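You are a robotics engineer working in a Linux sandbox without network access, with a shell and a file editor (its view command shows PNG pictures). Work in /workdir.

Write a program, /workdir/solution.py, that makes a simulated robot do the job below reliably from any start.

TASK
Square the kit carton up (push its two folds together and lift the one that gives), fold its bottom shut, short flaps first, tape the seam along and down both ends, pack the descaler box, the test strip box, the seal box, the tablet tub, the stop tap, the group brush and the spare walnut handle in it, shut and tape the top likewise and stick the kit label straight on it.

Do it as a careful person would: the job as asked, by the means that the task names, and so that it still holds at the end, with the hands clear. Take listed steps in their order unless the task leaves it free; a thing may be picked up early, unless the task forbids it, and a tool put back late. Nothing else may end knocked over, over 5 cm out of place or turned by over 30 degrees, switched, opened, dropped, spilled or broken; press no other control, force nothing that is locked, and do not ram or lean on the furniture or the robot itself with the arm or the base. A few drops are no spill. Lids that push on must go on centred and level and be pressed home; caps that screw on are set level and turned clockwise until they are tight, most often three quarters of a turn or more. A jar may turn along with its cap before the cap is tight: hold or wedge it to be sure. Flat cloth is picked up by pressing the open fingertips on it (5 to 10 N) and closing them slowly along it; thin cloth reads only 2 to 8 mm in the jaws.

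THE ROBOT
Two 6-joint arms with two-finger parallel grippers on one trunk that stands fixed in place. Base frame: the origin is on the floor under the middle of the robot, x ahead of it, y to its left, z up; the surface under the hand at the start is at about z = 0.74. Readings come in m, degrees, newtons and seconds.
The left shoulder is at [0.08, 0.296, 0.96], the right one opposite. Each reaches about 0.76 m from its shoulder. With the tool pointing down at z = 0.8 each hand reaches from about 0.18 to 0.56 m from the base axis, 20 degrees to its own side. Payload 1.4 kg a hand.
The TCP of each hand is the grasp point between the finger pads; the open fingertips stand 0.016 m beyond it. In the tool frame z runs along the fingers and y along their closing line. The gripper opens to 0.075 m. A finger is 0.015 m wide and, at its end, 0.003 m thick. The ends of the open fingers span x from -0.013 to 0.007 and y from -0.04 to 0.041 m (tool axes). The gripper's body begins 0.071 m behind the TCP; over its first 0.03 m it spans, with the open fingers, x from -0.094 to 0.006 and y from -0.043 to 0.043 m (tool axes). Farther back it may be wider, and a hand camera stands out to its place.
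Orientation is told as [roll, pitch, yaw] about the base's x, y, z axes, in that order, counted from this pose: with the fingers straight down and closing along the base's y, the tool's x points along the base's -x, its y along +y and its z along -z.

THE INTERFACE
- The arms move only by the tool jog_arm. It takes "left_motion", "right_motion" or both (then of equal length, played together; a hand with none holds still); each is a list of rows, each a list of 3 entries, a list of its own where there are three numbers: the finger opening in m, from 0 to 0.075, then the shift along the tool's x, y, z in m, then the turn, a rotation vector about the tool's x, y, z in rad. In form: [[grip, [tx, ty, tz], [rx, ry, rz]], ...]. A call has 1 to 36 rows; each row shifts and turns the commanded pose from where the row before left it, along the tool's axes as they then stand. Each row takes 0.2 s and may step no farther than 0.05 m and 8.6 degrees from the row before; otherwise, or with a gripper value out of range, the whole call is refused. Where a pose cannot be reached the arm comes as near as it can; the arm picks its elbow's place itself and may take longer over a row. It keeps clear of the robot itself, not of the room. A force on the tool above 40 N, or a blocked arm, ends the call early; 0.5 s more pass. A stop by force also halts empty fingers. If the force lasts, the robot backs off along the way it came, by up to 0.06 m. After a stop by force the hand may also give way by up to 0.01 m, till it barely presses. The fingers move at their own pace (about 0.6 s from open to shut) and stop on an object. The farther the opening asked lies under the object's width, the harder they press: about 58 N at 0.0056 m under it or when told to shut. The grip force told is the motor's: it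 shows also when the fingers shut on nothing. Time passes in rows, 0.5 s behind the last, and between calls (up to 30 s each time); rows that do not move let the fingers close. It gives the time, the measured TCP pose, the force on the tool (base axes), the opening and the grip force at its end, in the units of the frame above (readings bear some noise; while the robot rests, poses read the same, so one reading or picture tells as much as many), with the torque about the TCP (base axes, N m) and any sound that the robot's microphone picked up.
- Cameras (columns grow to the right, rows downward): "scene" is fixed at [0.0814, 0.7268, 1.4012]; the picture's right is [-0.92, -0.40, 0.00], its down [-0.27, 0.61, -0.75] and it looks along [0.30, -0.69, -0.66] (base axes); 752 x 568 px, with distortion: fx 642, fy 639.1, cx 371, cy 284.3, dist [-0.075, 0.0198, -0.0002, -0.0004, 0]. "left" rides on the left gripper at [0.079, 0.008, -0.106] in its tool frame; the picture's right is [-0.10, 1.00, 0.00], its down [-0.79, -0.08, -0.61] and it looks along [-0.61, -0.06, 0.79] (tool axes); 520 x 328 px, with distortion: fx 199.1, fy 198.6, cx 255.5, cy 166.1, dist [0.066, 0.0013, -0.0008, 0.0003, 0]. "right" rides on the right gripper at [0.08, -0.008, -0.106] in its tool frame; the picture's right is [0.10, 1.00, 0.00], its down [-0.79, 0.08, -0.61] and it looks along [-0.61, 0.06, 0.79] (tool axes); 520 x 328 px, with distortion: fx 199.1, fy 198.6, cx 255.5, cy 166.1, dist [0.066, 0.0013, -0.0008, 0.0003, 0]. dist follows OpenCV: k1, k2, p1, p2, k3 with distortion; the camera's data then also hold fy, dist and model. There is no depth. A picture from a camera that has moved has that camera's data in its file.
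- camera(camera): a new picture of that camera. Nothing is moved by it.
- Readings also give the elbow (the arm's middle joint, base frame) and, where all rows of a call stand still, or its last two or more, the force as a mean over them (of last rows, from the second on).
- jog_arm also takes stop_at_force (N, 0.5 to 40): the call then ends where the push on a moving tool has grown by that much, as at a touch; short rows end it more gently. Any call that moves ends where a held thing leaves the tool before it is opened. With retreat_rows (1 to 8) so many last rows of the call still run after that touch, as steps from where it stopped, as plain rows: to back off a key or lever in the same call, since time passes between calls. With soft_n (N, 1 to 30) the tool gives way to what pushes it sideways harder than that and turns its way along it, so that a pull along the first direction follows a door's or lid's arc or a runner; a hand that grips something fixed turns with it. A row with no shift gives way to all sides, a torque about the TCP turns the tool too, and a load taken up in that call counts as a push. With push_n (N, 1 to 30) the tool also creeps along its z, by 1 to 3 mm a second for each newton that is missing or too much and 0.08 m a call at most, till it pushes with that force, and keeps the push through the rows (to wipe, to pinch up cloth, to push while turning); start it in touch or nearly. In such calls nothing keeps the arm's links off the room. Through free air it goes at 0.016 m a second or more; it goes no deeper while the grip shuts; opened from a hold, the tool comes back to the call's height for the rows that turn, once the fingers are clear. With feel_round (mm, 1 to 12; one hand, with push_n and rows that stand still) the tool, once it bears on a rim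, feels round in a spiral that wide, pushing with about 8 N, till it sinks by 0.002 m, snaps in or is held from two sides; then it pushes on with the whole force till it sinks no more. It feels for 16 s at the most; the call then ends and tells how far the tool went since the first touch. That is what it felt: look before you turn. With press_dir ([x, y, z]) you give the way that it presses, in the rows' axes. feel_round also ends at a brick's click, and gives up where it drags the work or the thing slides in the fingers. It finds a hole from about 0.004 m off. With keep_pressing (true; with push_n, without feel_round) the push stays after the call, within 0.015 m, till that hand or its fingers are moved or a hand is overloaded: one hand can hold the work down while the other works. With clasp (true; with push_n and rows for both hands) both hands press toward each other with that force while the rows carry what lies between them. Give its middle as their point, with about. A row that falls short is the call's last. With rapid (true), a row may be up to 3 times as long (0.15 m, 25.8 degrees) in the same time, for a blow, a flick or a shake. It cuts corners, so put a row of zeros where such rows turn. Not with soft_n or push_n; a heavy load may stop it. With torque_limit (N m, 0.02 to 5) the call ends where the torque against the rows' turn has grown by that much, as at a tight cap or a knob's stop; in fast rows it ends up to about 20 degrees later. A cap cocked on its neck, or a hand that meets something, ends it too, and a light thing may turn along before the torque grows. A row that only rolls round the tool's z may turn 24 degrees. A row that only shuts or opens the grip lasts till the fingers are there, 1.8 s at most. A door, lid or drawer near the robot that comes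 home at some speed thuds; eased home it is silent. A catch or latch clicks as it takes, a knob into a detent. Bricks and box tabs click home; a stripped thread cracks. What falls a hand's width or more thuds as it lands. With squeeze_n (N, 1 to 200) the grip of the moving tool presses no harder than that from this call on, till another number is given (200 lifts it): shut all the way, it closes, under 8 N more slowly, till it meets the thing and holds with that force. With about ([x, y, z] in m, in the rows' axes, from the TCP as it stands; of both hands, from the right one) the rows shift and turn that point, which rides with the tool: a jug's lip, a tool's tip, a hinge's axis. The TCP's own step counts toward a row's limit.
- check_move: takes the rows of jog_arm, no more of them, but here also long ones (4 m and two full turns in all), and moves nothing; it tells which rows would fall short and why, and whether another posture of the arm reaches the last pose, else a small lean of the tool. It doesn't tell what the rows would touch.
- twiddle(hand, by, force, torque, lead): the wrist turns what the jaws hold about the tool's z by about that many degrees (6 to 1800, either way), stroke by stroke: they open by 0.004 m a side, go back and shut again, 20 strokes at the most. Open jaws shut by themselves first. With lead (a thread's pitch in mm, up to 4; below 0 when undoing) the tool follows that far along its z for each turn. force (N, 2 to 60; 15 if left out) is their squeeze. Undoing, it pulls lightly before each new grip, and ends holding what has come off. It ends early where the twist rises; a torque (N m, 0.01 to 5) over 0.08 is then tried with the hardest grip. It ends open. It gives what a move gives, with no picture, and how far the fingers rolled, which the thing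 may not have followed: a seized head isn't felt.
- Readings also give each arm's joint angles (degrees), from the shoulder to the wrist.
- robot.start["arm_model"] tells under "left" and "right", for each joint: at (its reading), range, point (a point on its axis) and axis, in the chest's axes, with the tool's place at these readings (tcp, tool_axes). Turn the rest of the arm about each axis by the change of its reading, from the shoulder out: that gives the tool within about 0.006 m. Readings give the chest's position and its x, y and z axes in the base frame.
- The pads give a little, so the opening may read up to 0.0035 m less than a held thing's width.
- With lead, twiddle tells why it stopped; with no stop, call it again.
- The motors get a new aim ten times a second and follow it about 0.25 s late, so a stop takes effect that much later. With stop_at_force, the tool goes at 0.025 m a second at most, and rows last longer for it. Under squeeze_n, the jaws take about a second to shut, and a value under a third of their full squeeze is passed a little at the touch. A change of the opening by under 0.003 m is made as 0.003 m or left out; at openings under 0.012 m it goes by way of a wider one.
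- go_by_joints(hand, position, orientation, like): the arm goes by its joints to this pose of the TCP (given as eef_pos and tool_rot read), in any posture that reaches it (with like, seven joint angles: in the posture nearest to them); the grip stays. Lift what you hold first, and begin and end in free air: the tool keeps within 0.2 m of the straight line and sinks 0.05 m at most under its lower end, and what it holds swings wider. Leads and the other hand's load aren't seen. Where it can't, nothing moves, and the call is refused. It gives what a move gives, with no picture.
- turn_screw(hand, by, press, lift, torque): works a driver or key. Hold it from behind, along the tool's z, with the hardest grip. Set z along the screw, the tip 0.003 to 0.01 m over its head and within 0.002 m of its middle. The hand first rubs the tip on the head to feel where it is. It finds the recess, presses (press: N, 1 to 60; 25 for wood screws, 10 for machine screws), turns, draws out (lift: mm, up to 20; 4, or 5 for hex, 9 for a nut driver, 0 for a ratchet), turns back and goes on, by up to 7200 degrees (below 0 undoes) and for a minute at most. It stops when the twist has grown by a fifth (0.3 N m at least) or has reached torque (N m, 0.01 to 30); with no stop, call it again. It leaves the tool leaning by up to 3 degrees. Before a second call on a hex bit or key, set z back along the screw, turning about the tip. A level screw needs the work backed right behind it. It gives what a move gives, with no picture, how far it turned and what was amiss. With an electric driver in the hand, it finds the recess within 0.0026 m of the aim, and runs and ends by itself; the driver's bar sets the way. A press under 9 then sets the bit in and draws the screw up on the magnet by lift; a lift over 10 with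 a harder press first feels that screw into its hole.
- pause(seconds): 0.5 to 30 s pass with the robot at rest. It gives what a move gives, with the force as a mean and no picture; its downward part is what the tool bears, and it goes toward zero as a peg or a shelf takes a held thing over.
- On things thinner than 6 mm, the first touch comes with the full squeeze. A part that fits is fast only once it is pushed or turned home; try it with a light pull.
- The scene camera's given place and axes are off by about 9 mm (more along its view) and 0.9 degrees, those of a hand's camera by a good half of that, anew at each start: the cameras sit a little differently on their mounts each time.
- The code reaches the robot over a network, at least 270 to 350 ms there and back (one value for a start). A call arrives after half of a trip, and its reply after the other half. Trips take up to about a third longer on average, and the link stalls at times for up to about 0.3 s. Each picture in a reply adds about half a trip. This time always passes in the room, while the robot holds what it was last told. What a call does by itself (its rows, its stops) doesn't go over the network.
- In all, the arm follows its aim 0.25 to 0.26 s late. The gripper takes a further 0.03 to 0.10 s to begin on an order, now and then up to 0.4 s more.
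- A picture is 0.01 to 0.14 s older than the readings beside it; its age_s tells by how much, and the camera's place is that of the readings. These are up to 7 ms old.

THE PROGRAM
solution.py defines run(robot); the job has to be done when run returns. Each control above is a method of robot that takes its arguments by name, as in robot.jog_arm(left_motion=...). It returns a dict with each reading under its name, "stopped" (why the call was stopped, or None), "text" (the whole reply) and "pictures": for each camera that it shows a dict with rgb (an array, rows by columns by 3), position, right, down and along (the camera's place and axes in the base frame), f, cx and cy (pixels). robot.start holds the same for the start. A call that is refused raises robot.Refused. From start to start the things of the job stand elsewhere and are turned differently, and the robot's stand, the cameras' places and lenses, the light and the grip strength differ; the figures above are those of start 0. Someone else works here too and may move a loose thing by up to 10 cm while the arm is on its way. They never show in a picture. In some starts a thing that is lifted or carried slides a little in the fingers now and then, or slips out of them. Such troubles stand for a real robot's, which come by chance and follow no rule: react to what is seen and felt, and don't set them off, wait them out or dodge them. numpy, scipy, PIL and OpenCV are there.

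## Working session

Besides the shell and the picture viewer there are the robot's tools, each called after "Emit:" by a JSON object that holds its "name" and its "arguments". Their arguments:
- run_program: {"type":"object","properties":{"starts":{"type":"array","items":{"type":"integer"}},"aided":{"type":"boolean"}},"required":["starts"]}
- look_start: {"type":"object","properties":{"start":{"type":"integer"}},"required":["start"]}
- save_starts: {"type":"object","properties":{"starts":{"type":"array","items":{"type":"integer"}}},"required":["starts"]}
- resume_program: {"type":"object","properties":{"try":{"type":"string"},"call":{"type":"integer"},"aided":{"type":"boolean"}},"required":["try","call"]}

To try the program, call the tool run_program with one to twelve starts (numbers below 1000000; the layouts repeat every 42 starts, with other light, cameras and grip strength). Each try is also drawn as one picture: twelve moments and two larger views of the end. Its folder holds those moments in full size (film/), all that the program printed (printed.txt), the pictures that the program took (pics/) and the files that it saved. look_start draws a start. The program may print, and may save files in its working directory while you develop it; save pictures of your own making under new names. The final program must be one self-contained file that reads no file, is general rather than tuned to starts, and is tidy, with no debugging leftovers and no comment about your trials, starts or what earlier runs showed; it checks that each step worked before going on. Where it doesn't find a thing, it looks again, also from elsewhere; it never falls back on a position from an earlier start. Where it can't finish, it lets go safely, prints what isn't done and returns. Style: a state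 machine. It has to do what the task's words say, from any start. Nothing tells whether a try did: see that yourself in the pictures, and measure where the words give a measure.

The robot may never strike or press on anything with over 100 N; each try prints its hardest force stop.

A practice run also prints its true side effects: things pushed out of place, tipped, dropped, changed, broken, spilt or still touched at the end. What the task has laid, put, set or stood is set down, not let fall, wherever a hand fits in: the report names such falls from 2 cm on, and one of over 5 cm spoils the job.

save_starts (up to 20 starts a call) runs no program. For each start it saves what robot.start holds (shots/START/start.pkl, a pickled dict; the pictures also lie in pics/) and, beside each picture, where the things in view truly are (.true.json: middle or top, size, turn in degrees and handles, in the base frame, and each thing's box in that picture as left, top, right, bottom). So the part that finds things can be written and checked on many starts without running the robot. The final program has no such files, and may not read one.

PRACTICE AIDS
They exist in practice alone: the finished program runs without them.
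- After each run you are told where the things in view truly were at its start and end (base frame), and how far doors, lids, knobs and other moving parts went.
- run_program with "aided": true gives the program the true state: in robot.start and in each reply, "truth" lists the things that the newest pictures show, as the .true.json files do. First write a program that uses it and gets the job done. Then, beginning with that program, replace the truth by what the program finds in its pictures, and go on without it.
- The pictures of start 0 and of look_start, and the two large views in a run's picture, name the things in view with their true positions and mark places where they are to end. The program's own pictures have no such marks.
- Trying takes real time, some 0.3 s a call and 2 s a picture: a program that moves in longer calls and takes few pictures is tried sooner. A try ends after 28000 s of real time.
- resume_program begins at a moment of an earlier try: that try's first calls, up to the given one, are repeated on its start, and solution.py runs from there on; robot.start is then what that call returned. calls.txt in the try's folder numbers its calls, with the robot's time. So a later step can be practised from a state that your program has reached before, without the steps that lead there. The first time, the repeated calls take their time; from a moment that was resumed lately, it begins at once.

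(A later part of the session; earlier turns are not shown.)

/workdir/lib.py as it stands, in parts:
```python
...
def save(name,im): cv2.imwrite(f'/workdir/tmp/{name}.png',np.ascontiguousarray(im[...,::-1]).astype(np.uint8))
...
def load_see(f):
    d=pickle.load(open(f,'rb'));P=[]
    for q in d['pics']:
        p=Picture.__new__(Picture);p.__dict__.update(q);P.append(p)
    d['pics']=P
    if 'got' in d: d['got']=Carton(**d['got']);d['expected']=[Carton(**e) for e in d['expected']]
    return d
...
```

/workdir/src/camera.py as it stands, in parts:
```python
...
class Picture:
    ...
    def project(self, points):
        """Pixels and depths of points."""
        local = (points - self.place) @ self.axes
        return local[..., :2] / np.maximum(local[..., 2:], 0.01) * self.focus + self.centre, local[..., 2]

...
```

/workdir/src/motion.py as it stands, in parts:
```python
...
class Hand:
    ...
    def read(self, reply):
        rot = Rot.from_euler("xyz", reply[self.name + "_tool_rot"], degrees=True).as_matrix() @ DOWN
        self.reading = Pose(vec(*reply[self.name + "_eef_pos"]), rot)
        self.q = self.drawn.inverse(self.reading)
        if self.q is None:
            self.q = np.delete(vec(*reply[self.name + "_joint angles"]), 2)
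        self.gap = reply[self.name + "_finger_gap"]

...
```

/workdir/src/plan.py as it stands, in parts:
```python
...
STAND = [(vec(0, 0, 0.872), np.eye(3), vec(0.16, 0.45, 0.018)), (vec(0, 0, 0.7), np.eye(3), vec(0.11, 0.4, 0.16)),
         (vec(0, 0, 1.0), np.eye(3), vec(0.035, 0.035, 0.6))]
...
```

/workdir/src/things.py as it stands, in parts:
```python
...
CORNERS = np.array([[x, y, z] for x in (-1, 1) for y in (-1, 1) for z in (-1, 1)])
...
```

```bash
cd /workdir && cut -c1-250 runs/084_start2/log.txt
```

```text
[ 82.  -7. 130. -32. 116. -39.] [-0.  1.  0.] [-0.2, 3.0, -3.7] [0.1, 0.2, -0.05]
[ 80.  -8. 128. -30. 114. -38.] [ 0. -0. -1.] [-0.4, -1.3, -5.7] [0.25, 0.23, 0.0]
[ 80. -10. 126. -26. 114. -36.] [-1.  1. -0.] [-0.1, -2.8, -6.9] [0.23, 0.21, 0.01]
[ 79. -11. 123. -22. 112. -35.] [-1.  1. -1.] [-0.9, -1.4, -7.4] [0.2, 0.2, -0.02]
[ 78. -12. 121. -19. 111. -34.] [-1.  1. -0.] [0.6, -1.6, -4.9] [0.14, 0.23, 0.02]
[ 76. -13. 119. -15. 110. -33.] [-2.  1. -0.] [-0.4, -4.1, -7.6] [0.18, 0.13, 0.01]
[ 75. -13. 116. -12. 108. -32.] [-0.  0. -1.] [-0.4, -3.1, -7.4] [0.2, 0.16, 0.11]
[ 74. -13. 112.  -8. 107. -31.] [-0.  1.  0.] [-1.9, -3.9, -8.0] [0.18, 0.17, -0.02]
[ 72. -13. 110.  -6. 106. -30.] [ 0.  1. -1.] [-0.2, -0.3, -5.6] [0.13, 0.21, 0.0]
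0.39 | -0.05 | -35 | p32 ease -56 cmd -55 short -  | p40 ease -39 cmd -44 short - 
0.39 | -0.05 | -45 | p32 ease -37 cmd -41 short -  | p40 ease -22 cmd -27 short - 
0.39 | 0 | -35 | p32 ease -51 cmd -55 short 0.014 body | p40 ease -34 cmd -39 short - 
0.39 | 0 | -45 | p32 ease -33 cmd -37 short -  | p40 ease -21 cmd -24 short - 
0.41 | -0.05 | -35 | p32 ease -40 cmd -44 short -  | p40 ease -18 cmd -23 short - 
0.41 | -0.05 | -45 | p32 ease -21 cmd -25 short -  | p40 ease -6 cmd -11 short - 
0.41 | 0 | -35 | p32 ease -35 cmd -39 short -  | p40 ease -18 cmd -23 short - 
0.41 | 0 | -45 | p32 ease -19 cmd -24 short -  | p40 ease -6 cmd -10 short - 
0.43 | -0.05 | -35 | p32 ease -20 cmd -24 short -  | p40 ease 2 cmd -3 short - 
0.43 | -0.05 | -45 | p32 ease -4 cmd -10 short -  | p40 ease 10 cmd 5 short - 
0.43 | 0 | -35 | p32 ease -19 cmd -23 short -  | p40 ease -2 cmd -7 short - 
0.43 | 0 | -45 | p32 ease -8 cmd -13 short -  | p40 ease 8 cmd 4 short - 
0.45 | -0.05 | -35 | p32 ease 0 cmd -5 short -  | p40 ease 22 cmd 16 short - 
0.45 | -0.05 | -45 | p32 ease 9 cmd 4 short -  | p40 ease 25 cmd 20 short - 
0.45 | 0 | -35 | p32 ease -3 cmd -7 short -  | p40 ease 14 cmd 10 short - 
0.45 | 0 | -45 | p32 ease 3 cmd -1 short -  | p40 ease 20 cmd 16 short - 
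every row is in reach
```

```bash
cd /workdir && python3 - <<'E'
exec(open('/workdir/lib.py').read())
d=load_see('runs/083_start2/see_399.pkl');p=[p for p in d['pics'] if p.name=='scene'][0]
im=p.rgb.copy()
for x,col in ((0,(255,0,0)),(-0.04,(0,255,0))):
    px=p.project(np.array([[x,0,z] for z in np.linspace(0.89,1.4,12)]))[0]
    for q in px: cv2.circle(im,tuple(np.int32(q)),2,col,-1)
for b in STAND[:1]:
    c=b[0]+CORNERS*b[2];px=p.project(c[c[:,2]>0.88][[0,1,3,2]])[0];cv2.polylines(im,[np.int32(px)],True,(255,255,0),1)
save('e',im[:,300:])
E
```

```text
(no output)
```

View /workdir/tmp/e.png

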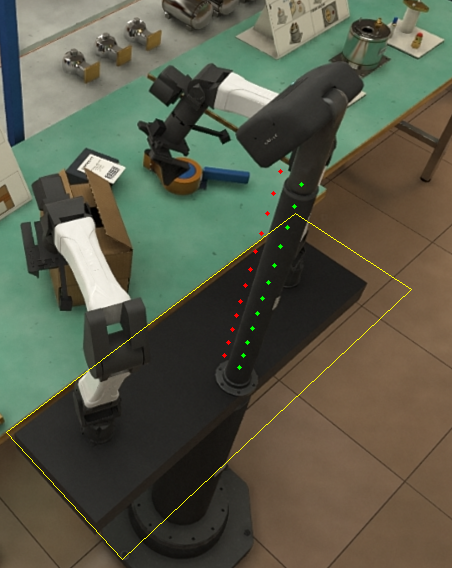

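```bash
cd /workdir && cat src/ORDER && wc -l src/*.py && cat src/core.py
```

```text
core.py
plan.py
motion.py
camera.py
things.py
survey.py
carry.py
fold.py
tape.py
pack.py
label.py
job.py
   166 src/camera.py
   182 src/carry.py
   240 src/core.py
   161 src/dev.py
     6 src/devtail.py
   346 src/fold.py
   248 src/job.py
    77 src/label.py
   200 src/motion.py
    85 src/pack.py
   109 src/plan.py
   160 src/survey.py
   171 src/tape.py
   346 src/things.py
  2497 total
import re
from dataclasses import dataclass, replace
from itertools import product

import cv2
import numpy as np
from scipy import sparse
from scipy.optimize import least_squares
from scipy.spatial.transform import Rotation as Rot

# ---------------------------------------------------------------- geometry

X, Y, Z = np.eye(3)
DOWN = np.diag([-1.0, 1.0, -1.0])
HANDS = ("left", "right")
SIDE = {"left": 1.0, "right": -1.0}
OTHER = {"left": "right", "right": "left"}
TABLE = 0.74
FINGERTIP = 0.016
OPEN = 0.075


class Trouble(Exception):
    """A step did not work."""


def vec(*a):
    return np.array(a, float)


def norm(v, **options):
    return np.linalg.norm(v, axis=-1, **options)


def unit(v):
    return np.asarray(v, float) / norm(v, keepdims=True)


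def sin(degrees):
    return np.sin(np.radians(degrees))


def cos(degrees):
    return np.cos(np.radians(degrees))


def turn(axis, degrees):
    return Rot.from_rotvec(unit(axis) * np.radians(degrees)).as_matrix()


def rotvec(R):
    return Rot.from_matrix(R).as_rotvec()


def angle_between(Ra, Rb):
    return np.degrees(norm(rotvec(Ra.T @ Rb)))


def wrap(degrees, period=360.0):
    return (degrees + period / 2) % period - period / 2


def heading(degrees):
    return vec(cos(degrees), sin(degrees), 0)


def bearing(v):
    return np.degrees(np.arctan2(v[1], v[0]))


def on_table(p, height=0.0):
    return vec(p[0], p[1], TABLE + height)


def tool_axes(z, x):
    """Tool frame with the fingers along z and its x as near to the given x as can be."""
    z = unit(z)
    x = unit(x - np.dot(x, z) * z)
    return np.column_stack([x, np.cross(z, x), z])


@dataclass(frozen=True, eq=False)
class Pose:
    """A place and axes for the TCP, with the finger opening (None: as it is) and the wrench that the
    hand is to exert there (force, and torque about the TCP)."""
    p: np.ndarray
    R: np.ndarray
    grip: float = None
    wrench: np.ndarray = 0.0

    def __add__(self, shift):
        return replace(self, p=self.p + shift)

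    def __sub__(self, shift):
        return self + -shift

    def ahead(self, distance):
        return self + distance * self.R[:, 2]

    def opened(self, gap):
        return replace(self, grip=gap)

    def pushing(self, force, at=None):
        at = self.tip if at is None else at
        return replace(self, wrench=self.wrench + np.r_[force, np.cross(at - self.p, force)])

    def slack(self):
        return Pose(self.p, self.R)

    @property
    def tip(self):
        return self.p + FINGERTIP * self.R[:, 2]


def tip_at(tip, R):
    return Pose(tip - FINGERTIP * R[:, 2], R)


def line(a, b, step=0.03, turn_step=7.0, count=None):
    """Poses from a (left out) to b on a straight line."""
    rv = rotvec(a.R.T @ b.R)
    n = count or int(np.ceil(max(norm(b.p - a.p) / step, np.degrees(norm(rv)) / turn_step, 1)))
    return [Pose(a.p + k * (b.p - a.p), a.R @ Rot.from_rotvec(k * rv).as_matrix(), b.grip,
                 a.wrench + k * (b.wrench - a.wrench)) for k in np.arange(1, n + 1) / n]


# ---------------------------------------------------------------- arm kinematics

UPPER, FORE, FORE_BEND, LINK = 0.264, np.hypot(0.245, 0.06), np.arctan2(0.06, 0.245), 0.0743
WRIST_TO_TCP = vec(0.044, 0, 0.166)
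LOW, HIGH = vec(-148, -88, 24, -88, 2, -118), vec(173, 118, 175, 88, 178, 118)
STIFFNESS = np.radians(vec(80, 80, 80, 10, 10, 10))     # of the motors, N m per degree
GIVE = vec(0, 0.055, 0.02, 0.35, 1.05, 0.8)             # behind the motors, degrees per N m
FRICTION = vec(0.11, 0.31, 0.25, 0.35, 0.25, 0.2)       # degrees that a joint stays behind


class Arm:
    """Kinematics of an arm as drawn. Joint angles are in degrees, one set or rows of them."""

    def __init__(self, hand):
        self.side = SIDE[hand]
        self.base = vec(0.06, 0.3 * self.side, 0.96)

    def chain(self, q):
        """The TCP's place and axes, and a point on each joint's axis with that axis."""
        s = self.side
        a = np.radians(q).T[..., None]
        out = np.cos(a[0]) * X - s * np.sin(a[0]) * Y
        normal = s * np.sin(a[0]) * X + np.cos(a[0]) * Y
        way = lambda t: np.sin(t) * out + np.cos(t) * Z
        shoulder = self.base + 0.02 * out
        elbow = shoulder + UPPER * way(a[1])
        knuckle = elbow + FORE * way(a[1] + a[2] - FORE_BEND)
        pitch = a[1] + a[2] + a[3]
        link, x0 = way(pitch), way(pitch + np.pi / 2)
        wrist = knuckle + LINK * link
        swing = s * (a[4] - np.pi / 2)
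        z = np.cos(swing) * link + np.sin(swing) * normal
        y0 = np.cos(swing) * normal - np.sin(swing) * link
        x = np.cos(a[5]) * x0 - s * np.sin(a[5]) * y0
        y = np.cos(a[5]) * y0 + s * np.sin(a[5]) * x0
        R = np.stack([x, y, z], -1)
        points = np.stack([self.base + 0 * out, shoulder, elbow, knuckle, wrist, wrist], -2)
        axes = np.stack([0 * out - s * Z, normal, normal, normal, -s * x0, -s * z], -2)
        return wrist + R @ WRIST_TO_TCP, R, points, axes

    def forward(self, q):
        return Pose(*self.chain(q)[:2])

    def inverse(self, pose):
        """Joint angles for a pose, limits not heeded; None beyond the arm's length."""
        s, R = self.side, pose.R
        w = pose.p - R @ WRIST_TO_TCP - self.base
        out = heading(bearing(w))
        z = R[:, 2]
        swing = np.arcsin(np.clip(z[1] * out[0] - z[0] * out[1], -1, 1))
        pitch = np.arctan2(z @ out, z[2]) % (2 * np.pi)
        r = w @ out - 0.02 - LINK * np.sin(pitch)
        h = w[2] - LINK * np.cos(pitch)
        c = (r * r + h * h - UPPER ** 2 - FORE ** 2) / (2 * UPPER * FORE)
        if abs(c) > 1:
            return None
        bend = np.arccos(c)
        lift = np.arctan2(r, h) - np.arctan2(FORE * np.sin(bend), UPPER + FORE * np.cos(bend))
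        elbow = bend + FORE_BEND
        x0 = np.cos(pitch) * out - np.sin(pitch) * Z
        roll = np.arctan2(s * (R[:, 1] @ x0), R[:, 0] @ x0)
        return vec(-s * bearing(w), np.degrees(lift), np.degrees(elbow), wrap(np.degrees(pitch - lift - elbow)),
                   90 + s * np.degrees(swing), np.degrees(roll))

    def jacobian(self, q):
        """Shift of the TCP and turn of the tool per radian, a row for each joint."""
        p, _, points, axes = self.chain(q)
        return np.hstack([np.cross(axes, p - points), axes])

    def weight(self, q):
        """The torque of the arm's own weight on each joint."""
        p, R, points, axes = Arm.chain(self, q)
        middles = np.stack([points[..., 1:3, :].mean(-2), points[..., 2:4, :].mean(-2), points[..., 3, :],
                            points[..., 4, :], p + R @ vec(-0.035, 0, -0.11)], -2)
        borne = np.triu(np.ones((6, 6)))[:, 1:] * vec(11.8, 8.3, 4.4, 3.4, 8.8)
        levers = borne @ middles - borne.sum(1)[:, None] * points
        return axes[..., 1] * levers[..., 0] - axes[..., 0] * levers[..., 1]


class TrueArm(Arm):
    """The arm as it really moves for given motor angles: its joints are offset and sag, its foot is shifted."""

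    def __init__(self, hand, offset=0.0, shift=0.0):
        super().__init__(hand)
        self.base = self.base + shift
        self.offset = offset

    def chain(self, q):
        return super().chain(q + self.offset + GIVE * self.weight(q))

    def inverse(self, pose):
        q = super().inverse(pose)
        return None if q is None else q - self.offset - GIVE * self.weight(q - self.offset)

    def reach(self, pose):
        """Degrees left to the nearest joint limit or to the stretched arm; below 0 when out of reach."""
        q = self.inverse(pose)
        return -50.0 if q is None else min((q - LOW).min(), (HIGH - q).min())

    def solve(self, pose):
        """Motor angles for the pose or for the nearest one allowed; the place counts more than the turn."""
        q, inward = self.inverse(pose), pose
        if q is not None and (q > LOW + 1).all() and (q < HIGH - 1).all():
            return q
        while q is None:
            inward = inward + 0.02 * unit(self.base - inward.p + pose.R @ WRIST_TO_TCP)
            q = self.inverse(inward)

        def miss(q):
            got = self.forward(q)
            return np.r_[(got.p - pose.p) * 10, rotvec(got.R @ pose.R.T)]
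        return least_squares(miss, np.clip(q, LOW + 1.01, HIGH - 1.01), bounds=(LOW + 1, HIGH - 1), xtol=1e-5).x
```

```bash
cd /workdir && cat src/plan.py src/motion.py
```

```text
# ---------------------------------------------------------------- ways through free air

FINGER_BALLS = np.array([[-0.003, 0.002, 0.009, 0.008], [-0.008, 0.005, -0.008, 0.013], [-0.018, 0.007, -0.03, 0.02],
                         [-0.02, 0.004, -0.055, 0.024], [-0.055, 0.004, -0.058, 0.024]])
HAND_BALLS = np.array([[-0.044 + x, y, -0.087, 0.03] for x in (-0.027, 0.027) for y in (-0.02, 0.02)]
                      + [[-0.044, 0, -0.125, 0.038], [0.085, 0, -0.112, 0.024], [0.045, 0, -0.122, 0.014],
                         [0.012, 0, -0.132, 0.016]])
LINK_RADII = vec(0.045, 0.045, 0.045, 0.055, 0.055, 0.05, 0.045, 0.045, 0.042, 0.042)
NO_BALLS = np.zeros((0, 4))
JOINT_LEVERS = np.radians(vec(0.4, 0.4, 0.35, 0.25, 0.2, 0.12))


def hand_balls(gap, held=NO_BALLS):
    """The hand and what it holds as balls (x, y, z, radius) in the tool's axes."""
    finger = FINGER_BALLS + [0, gap / 2, 0, 0]
    return np.vstack([finger, finger * [1, -1, 1, 1], HAND_BALLS, held])


def arm_balls(arm, q, tool):
    """Middles (one set for each row of joint angles) and radii of the balls that cover an arm."""
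    p, R, points, axes = arm.chain(np.atleast_2d(q))
    shoulder, elbow, knuckle, wrist = points[:, 1:5].transpose(1, 0, 2)
    links = [shoulder + k * (elbow - shoulder) for k in (0.3, 0.53, 0.77, 1)]
    links += [elbow + k * (knuckle - elbow) for k in (0.25, 0.5, 0.75, 1)]
    links += [wrist, wrist + 0.05 * arm.side * axes[:, 4]]
    middles = np.concatenate([np.stack(links, 1), p[:, None] + tool[:, :3] @ R.transpose(0, 2, 1)], 1)
    return middles, np.r_[LINK_RADII, tool[:, 3]]


def block(middle, yaw, size):
    """An upright obstacle that stands on the table, as its foot's middle, its axes and half its extent."""
    return on_table(middle), turn(Z, yaw), vec(size[0] / 2, size[1] / 2, size[2])


def grown(obstacle, by):
    return obstacle[0], obstacle[1], obstacle[2] + by


STAND = [(vec(0, 0, 0.872), np.eye(3), vec(0.16, 0.45, 0.018)), (vec(0, 0, 0.7), np.eye(3), vec(0.11, 0.4, 0.16)),
         (vec(0, 0, 1.0), np.eye(3), vec(0.035, 0.035, 0.6))]


def distance_to(points, obstacle):
    middle, axes, half = obstacle
    d = np.abs((points - middle) @ axes) - half
    return norm(np.maximum(d, 0)) + np.minimum(d.max(-1), 0)


def blocked(eye, rays, obstacle):
    """Which of these rays from a point meet the obstacle."""
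    middle, axes, half = obstacle
    ends = (np.array([-half, half]) - (eye - middle) @ axes).reshape((2,) + (1,) * (rays.ndim - 1) + (3,)) / (rays @ axes + 1e-9)
    return np.maximum(ends.min(0).max(-1), 0) < ends.max(0).min(-1)


def clearance(middles, radii, blocks, balls=None, low=False, sunk=0.0):
    """For each set of balls, the least distance to the table, the blocks and the other arm's balls.
    With `low`, the fingers' ends may touch the table, which counts as `sunk` lower."""
    least = middles[..., 2] - TABLE + sunk + 0.04 * low * (radii < 0.015)
    for obstacle in blocks:
        least = np.minimum(least, distance_to(middles, obstacle))
    if balls is not None:
        others, sizes = balls
        squares = ((middles ** 2).sum(-1)[..., None] + (others ** 2).sum(-1)[..., None, :]
                   - 2 * middles @ others.swapaxes(-1, -2))
        least = np.minimum(least, (np.sqrt(np.maximum(squares, 0)) - sizes).min(-1))
    return (least - radii).min(-1)


def joint_distance(qa, qb):
    return norm((qb - qa) * JOINT_LEVERS)


def find_way(qa, qb, room, margin=0.025):
    """Corners of a way in joint space on which room(q) keeps the margin (less near ends that do not have it)."""
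    ends = room(np.array([qa, qb]))

    def shortfall(corners):
        q = np.vstack([np.linspace(a, b, int(joint_distance(a, b) / 0.015) + 2) for a, b in zip(corners, corners[1:])])
        asked = np.minimum(margin, np.minimum(ends[0] - 0.003 + 0.1 * joint_distance(q, qa),
                                              ends[1] - 0.003 + 0.1 * joint_distance(q, qb)))
        return np.maximum(asked - room(q), 0).sum()

    def cost(via):
        corners = [qa, *via, qb]
        return 200 * shortfall(corners) + sum(joint_distance(a, b) for a, b in zip(corners, corners[1:]))

    if shortfall([qa, qb]) == 0:
        return [qa, qb]
    chance = np.random.default_rng(0)
    allowed = lambda q: np.clip(q, LOW + 4, HIGH - 4)
    best = None
    for count, spread in ((1, 20), (2, 20), (2, 35), (3, 30), (3, 45), (4, 45)):
        straight = np.linspace(qa, qb, count + 2)[1:-1]
        via = min((allowed(straight + chance.normal(0, spread, 6) + chance.normal(0, spread / 2, (count, 6)))
                   for _ in range(50)), key=cost)
        least = cost(via)
        for size in np.geomspace(15, 3, 130):
            other = allowed(via + chance.normal(0, size, via.shape) * (chance.random(via.shape) < 0.4))
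            price = cost(other)
            if price < least:
                least, via = price, other
        if best is None or least < best[0]:
            best = least, [qa, *via, qb]
        if shortfall(best[1]) < 0.003:
            break
    return best[1] if shortfall(best[1]) < 0.04 else None


# ---------------------------------------------------------------- moving the arms

class Hand:
    """What is known of one hand: where it is meant to be and what it was last told."""

    def __init__(self, name, start):
        self.name = name
        self.drawn, self.arm = Arm(name), TrueArm(name)
        self.holds, self.held, self.load = None, NO_BALLS, (0.0, np.zeros(3))
        self.grip = min(OPEN, float(start[name + "_finger_gap"]))
        self.read(start)
        self.restart()

    def read(self, reply):
        rot = Rot.from_euler("xyz", reply[self.name + "_tool_rot"], degrees=True).as_matrix() @ DOWN
        self.reading = Pose(vec(*reply[self.name + "_eef_pos"]), rot)
        self.q = self.drawn.inverse(self.reading)
        if self.q is None:
            self.q = np.delete(vec(*reply[self.name + "_joint angles"]), 2)
        self.gap = reply[self.name + "_finger_gap"]

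    def restart(self):
        """Takes up from where the hand has come to rest."""
        self.command, self.wanted = self.reading, self.q
        self.bias, self.drift, self.torque = np.zeros((3, 6))
        self.aim = self.pose

    @property
    def pose(self):
        return self.arm.forward(self.q - GIVE * self.torque)

    def ask(self, pose):
        """The command that makes the soft joints come to rest at this pose, with its wrench and their friction."""
        q = self.arm.solve(pose)
        weight, middle = self.load
        self.torque = self.arm.jacobian(q) @ pose.pushing(weight * Z, pose.p + pose.R @ middle).wrench
        q = q + GIVE * self.torque
        self.drift = np.clip(self.drift + (q - self.wanted) / 0.3, -1, 1)
        self.aim, self.wanted = replace(pose, grip=None), q
        q = q + self.torque / STIFFNESS + FRICTION * self.drift + self.bias
        return self.drawn.forward(np.clip(q, LOW + 0.5, HIGH - 0.5)).opened(pose.grip)

    def rows(self, commands):
        rows = []
        for to in commands:
            p, R = self.command.p, self.command.R
            self.grip = self.grip if to.grip is None else float(to.grip)
            rows.append([self.grip, (R.T @ (to.p - p)).tolist(), rotvec(R.T @ to.R).tolist()])
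            self.command = to
        return rows

    def correct(self, gain, most):
        """Asks the joints for more where they have fallen behind, up to a force of about `most`."""
        bias = self.bias + gain * (self.wanted - self.q)
        levers = norm(self.arm.jacobian(self.q)[:, :3]) + 0.03
        self.bias = bias / max(1.0, (np.abs(bias) * STIFFNESS / levers).max() / most)

    def balls(self, q=None):
        return arm_balls(self.arm, self.q if q is None else q, hand_balls(max(self.grip, self.gap), self.held))


class Rig:
    """The two arms, moved along paths of true poses."""

    def __init__(self, robot):
        self.robot = robot
        self.reply = robot.start
        self.hands = {name: Hand(name, robot.start) for name in HANDS}
        self.left, self.right = self.hands.values()
        self.heard = ""

    def obstacles(self, without=()):
        return []

    def take(self, reply):
        self.reply = reply
        self.heard += " " + str(reply.get("heard") or "")
        for hand in self.hands.values():
            hand.read(reply)
        return reply

    def other(self, hand):
        return self.hands[OTHER[hand.name]]

    def send(self, commands, carrying, options):
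        """Sends the commands of one or both hands in as many rows and calls as they take.
        Unless something is carried, a thing that leaves the fingers does not end the move."""
        while len(next(iter(commands.values()))):
            steps = {hand: [] for hand in commands}
            for together in zip(*commands.values()):
                legs = [(steps[hand][-1] if steps[hand] else hand.command, to) for hand, to in zip(commands, together)]
                count = max(len(line(*leg, 0.049, 8.5)) for leg in legs)
                for hand, leg in zip(commands, legs):
                    steps[hand] += line(*leg, count=count)
            motion = {hand.name + "_motion": hand.rows(steps[hand][:36]) for hand in commands}
            reply = self.take(self.robot.jog_arm(**motion, **options))
            stopped, done = reply["stopped"], 36
            if stopped and (carrying or "left the tool" not in stopped):
                for hand in commands:
                    hand.restart()
                raise Trouble(f"the move was stopped: {stopped}")
            if stopped:
                done = int(re.search(r"row (\d+)", stopped).group(1))
            for hand in commands:
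                if stopped or f"{hand.name} hand out of reach" in reply["text"]:
                    hand.command = hand.reading
            commands = {hand: steps[hand][done:] for hand in commands}

    def play(self, paths, carrying=False, **options):
        """Runs a path for one or both hands; the shorter one waits at its end."""
        n = max(map(len, paths.values()))
        self.send({hand: [hand.ask(pose) for pose in list(path) + [path[-1]] * (n - len(path))]
                   for hand, path in paths.items()}, carrying, options)

    def move(self, hand, *poses, step=0.03, turn_step=7.0, **options):
        """Straight lines through these poses."""
        corners = (hand.aim,) + poses
        self.play({hand: sum((line(a, b, step, turn_step) for a, b in zip(corners, poses)), [])}, **options)

    def both(self, poses, count=None, **options):
        """A straight line for each hand, at the same time."""
        count = count or max(len(line(hand.aim, pose)) for hand, pose in poses.items())
        self.play({hand: line(hand.aim, pose, count=count) for hand, pose in poses.items()}, **options)

    def track(self, paths, chunk=2, most=12.0, within=1.0, **options):
        """Follows the paths in short calls, and after each makes up for what has held the hands back.
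        At the end it goes on with that for a while, till they are so near to their aim."""
        count = max(map(len, paths.values()))
        for k in range(0, count + 4 * chunk, chunk):
            if k >= count and all(norm(hand.pose.p - hand.aim.p) < within for hand in paths):
                return
            self.play({hand: path[k:k + chunk] or path[-1:] for hand, path in paths.items()}, **options)
            for hand in paths:
                hand.correct(0.7, most)

    def settle(self, *hands, within=0.0015, **options):
        """Brings hands that hang free closer to their aim."""
        for _ in range(3):
            off = [hand for hand in hands if norm(hand.pose.p - hand.aim.p) > within and hand.arm.reach(hand.aim) > 1]
            if not off:
                return
            for hand in off:
                hand.correct(0.8, 4.0)
            self.play({hand: [hand.aim] for hand in off}, **options)

    def set_grip(self, hand, gap, **options):
        self.play({hand: [hand.aim.opened(gap)]}, **options)

    def room(self, hand, q, without=()):
        """The free room round an arm at these joint angles."""
        return clearance(*hand.balls(q), STAND + self.obstacles(without), self.other(hand).balls())

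    def ease(self, paths, without=(), gap=0.0, floor=-1.0, touch=0.0):
        """The least margin that these poses of one or both hands leave, to obstacles and, at 2.5 mm a degree,
        to the joints' limits. Once it is under `floor`, it isn't worked out further. Obstacles count as `touch` smaller."""
        least, angles = 0.04, {}
        for hand, poses in paths.items():
            least = min([least] + [hand.arm.reach(pose) / 400 for pose in poses])
            if least < max(floor, -0.1):
                return least
            angles[hand] = np.array([hand.arm.inverse(pose) for pose in poses])
        obstacles, balls = [(middle, axes, half - touch) for middle, axes, half in self.obstacles(without)], None
        for hand, q in angles.items():
            own = arm_balls(hand.arm, q, hand_balls(gap, hand.held))
            least, balls = min(least, clearance(*own, STAND + obstacles, balls, low=True, sunk=touch).min()), own
        return least

    def easiest(self, choices, paths_of, cost=lambda choice: 0.0, **options):
        """The choice whose poses leave the most margin, less its cost; and that margin."""
        best, worth, margin = None, -1.0, -1.0
        for choice in sorted(choices, key=cost):
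            if 0.04 - cost(choice) <= worth:
                break
            ease = self.ease(paths_of(choice), floor=worth + cost(choice), **options)
            if ease - cost(choice) > worth:
                best, worth, margin = choice, ease - cost(choice), ease
        return best, margin

    def swing(self, hand, pose, without=(), **options):
        """Takes a hand to this pose through free air."""
        qa, qb = hand.arm.solve(hand.aim), hand.arm.solve(pose)
        corners = find_way(qa, qb, lambda q: self.room(hand, q, without))
        if corners is None:
            raise Trouble(f"no free way for the {hand.name} arm")
        path = []
        for a, b in zip(corners, corners[1:]):
            for n in range(1, 200):
                p, R = hand.arm.chain(np.linspace(a, b, n + 1))[:2]
                turns = np.degrees(norm(rotvec(R[1:] @ R[:-1].transpose(0, 2, 1))))
                if norm(np.diff(p, axis=0)).max() < 0.04 and turns.max() < 8:
                    break
            path += [Pose(*at) for at in zip(p[1:], R[1:])]
            path.append(path[-1])
        hand.bias = np.zeros(6)
        self.play({hand: path[:-2] + [pose]}, **options)

    def pause(self, seconds):
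        self.take(self.robot.pause(seconds=seconds))
```

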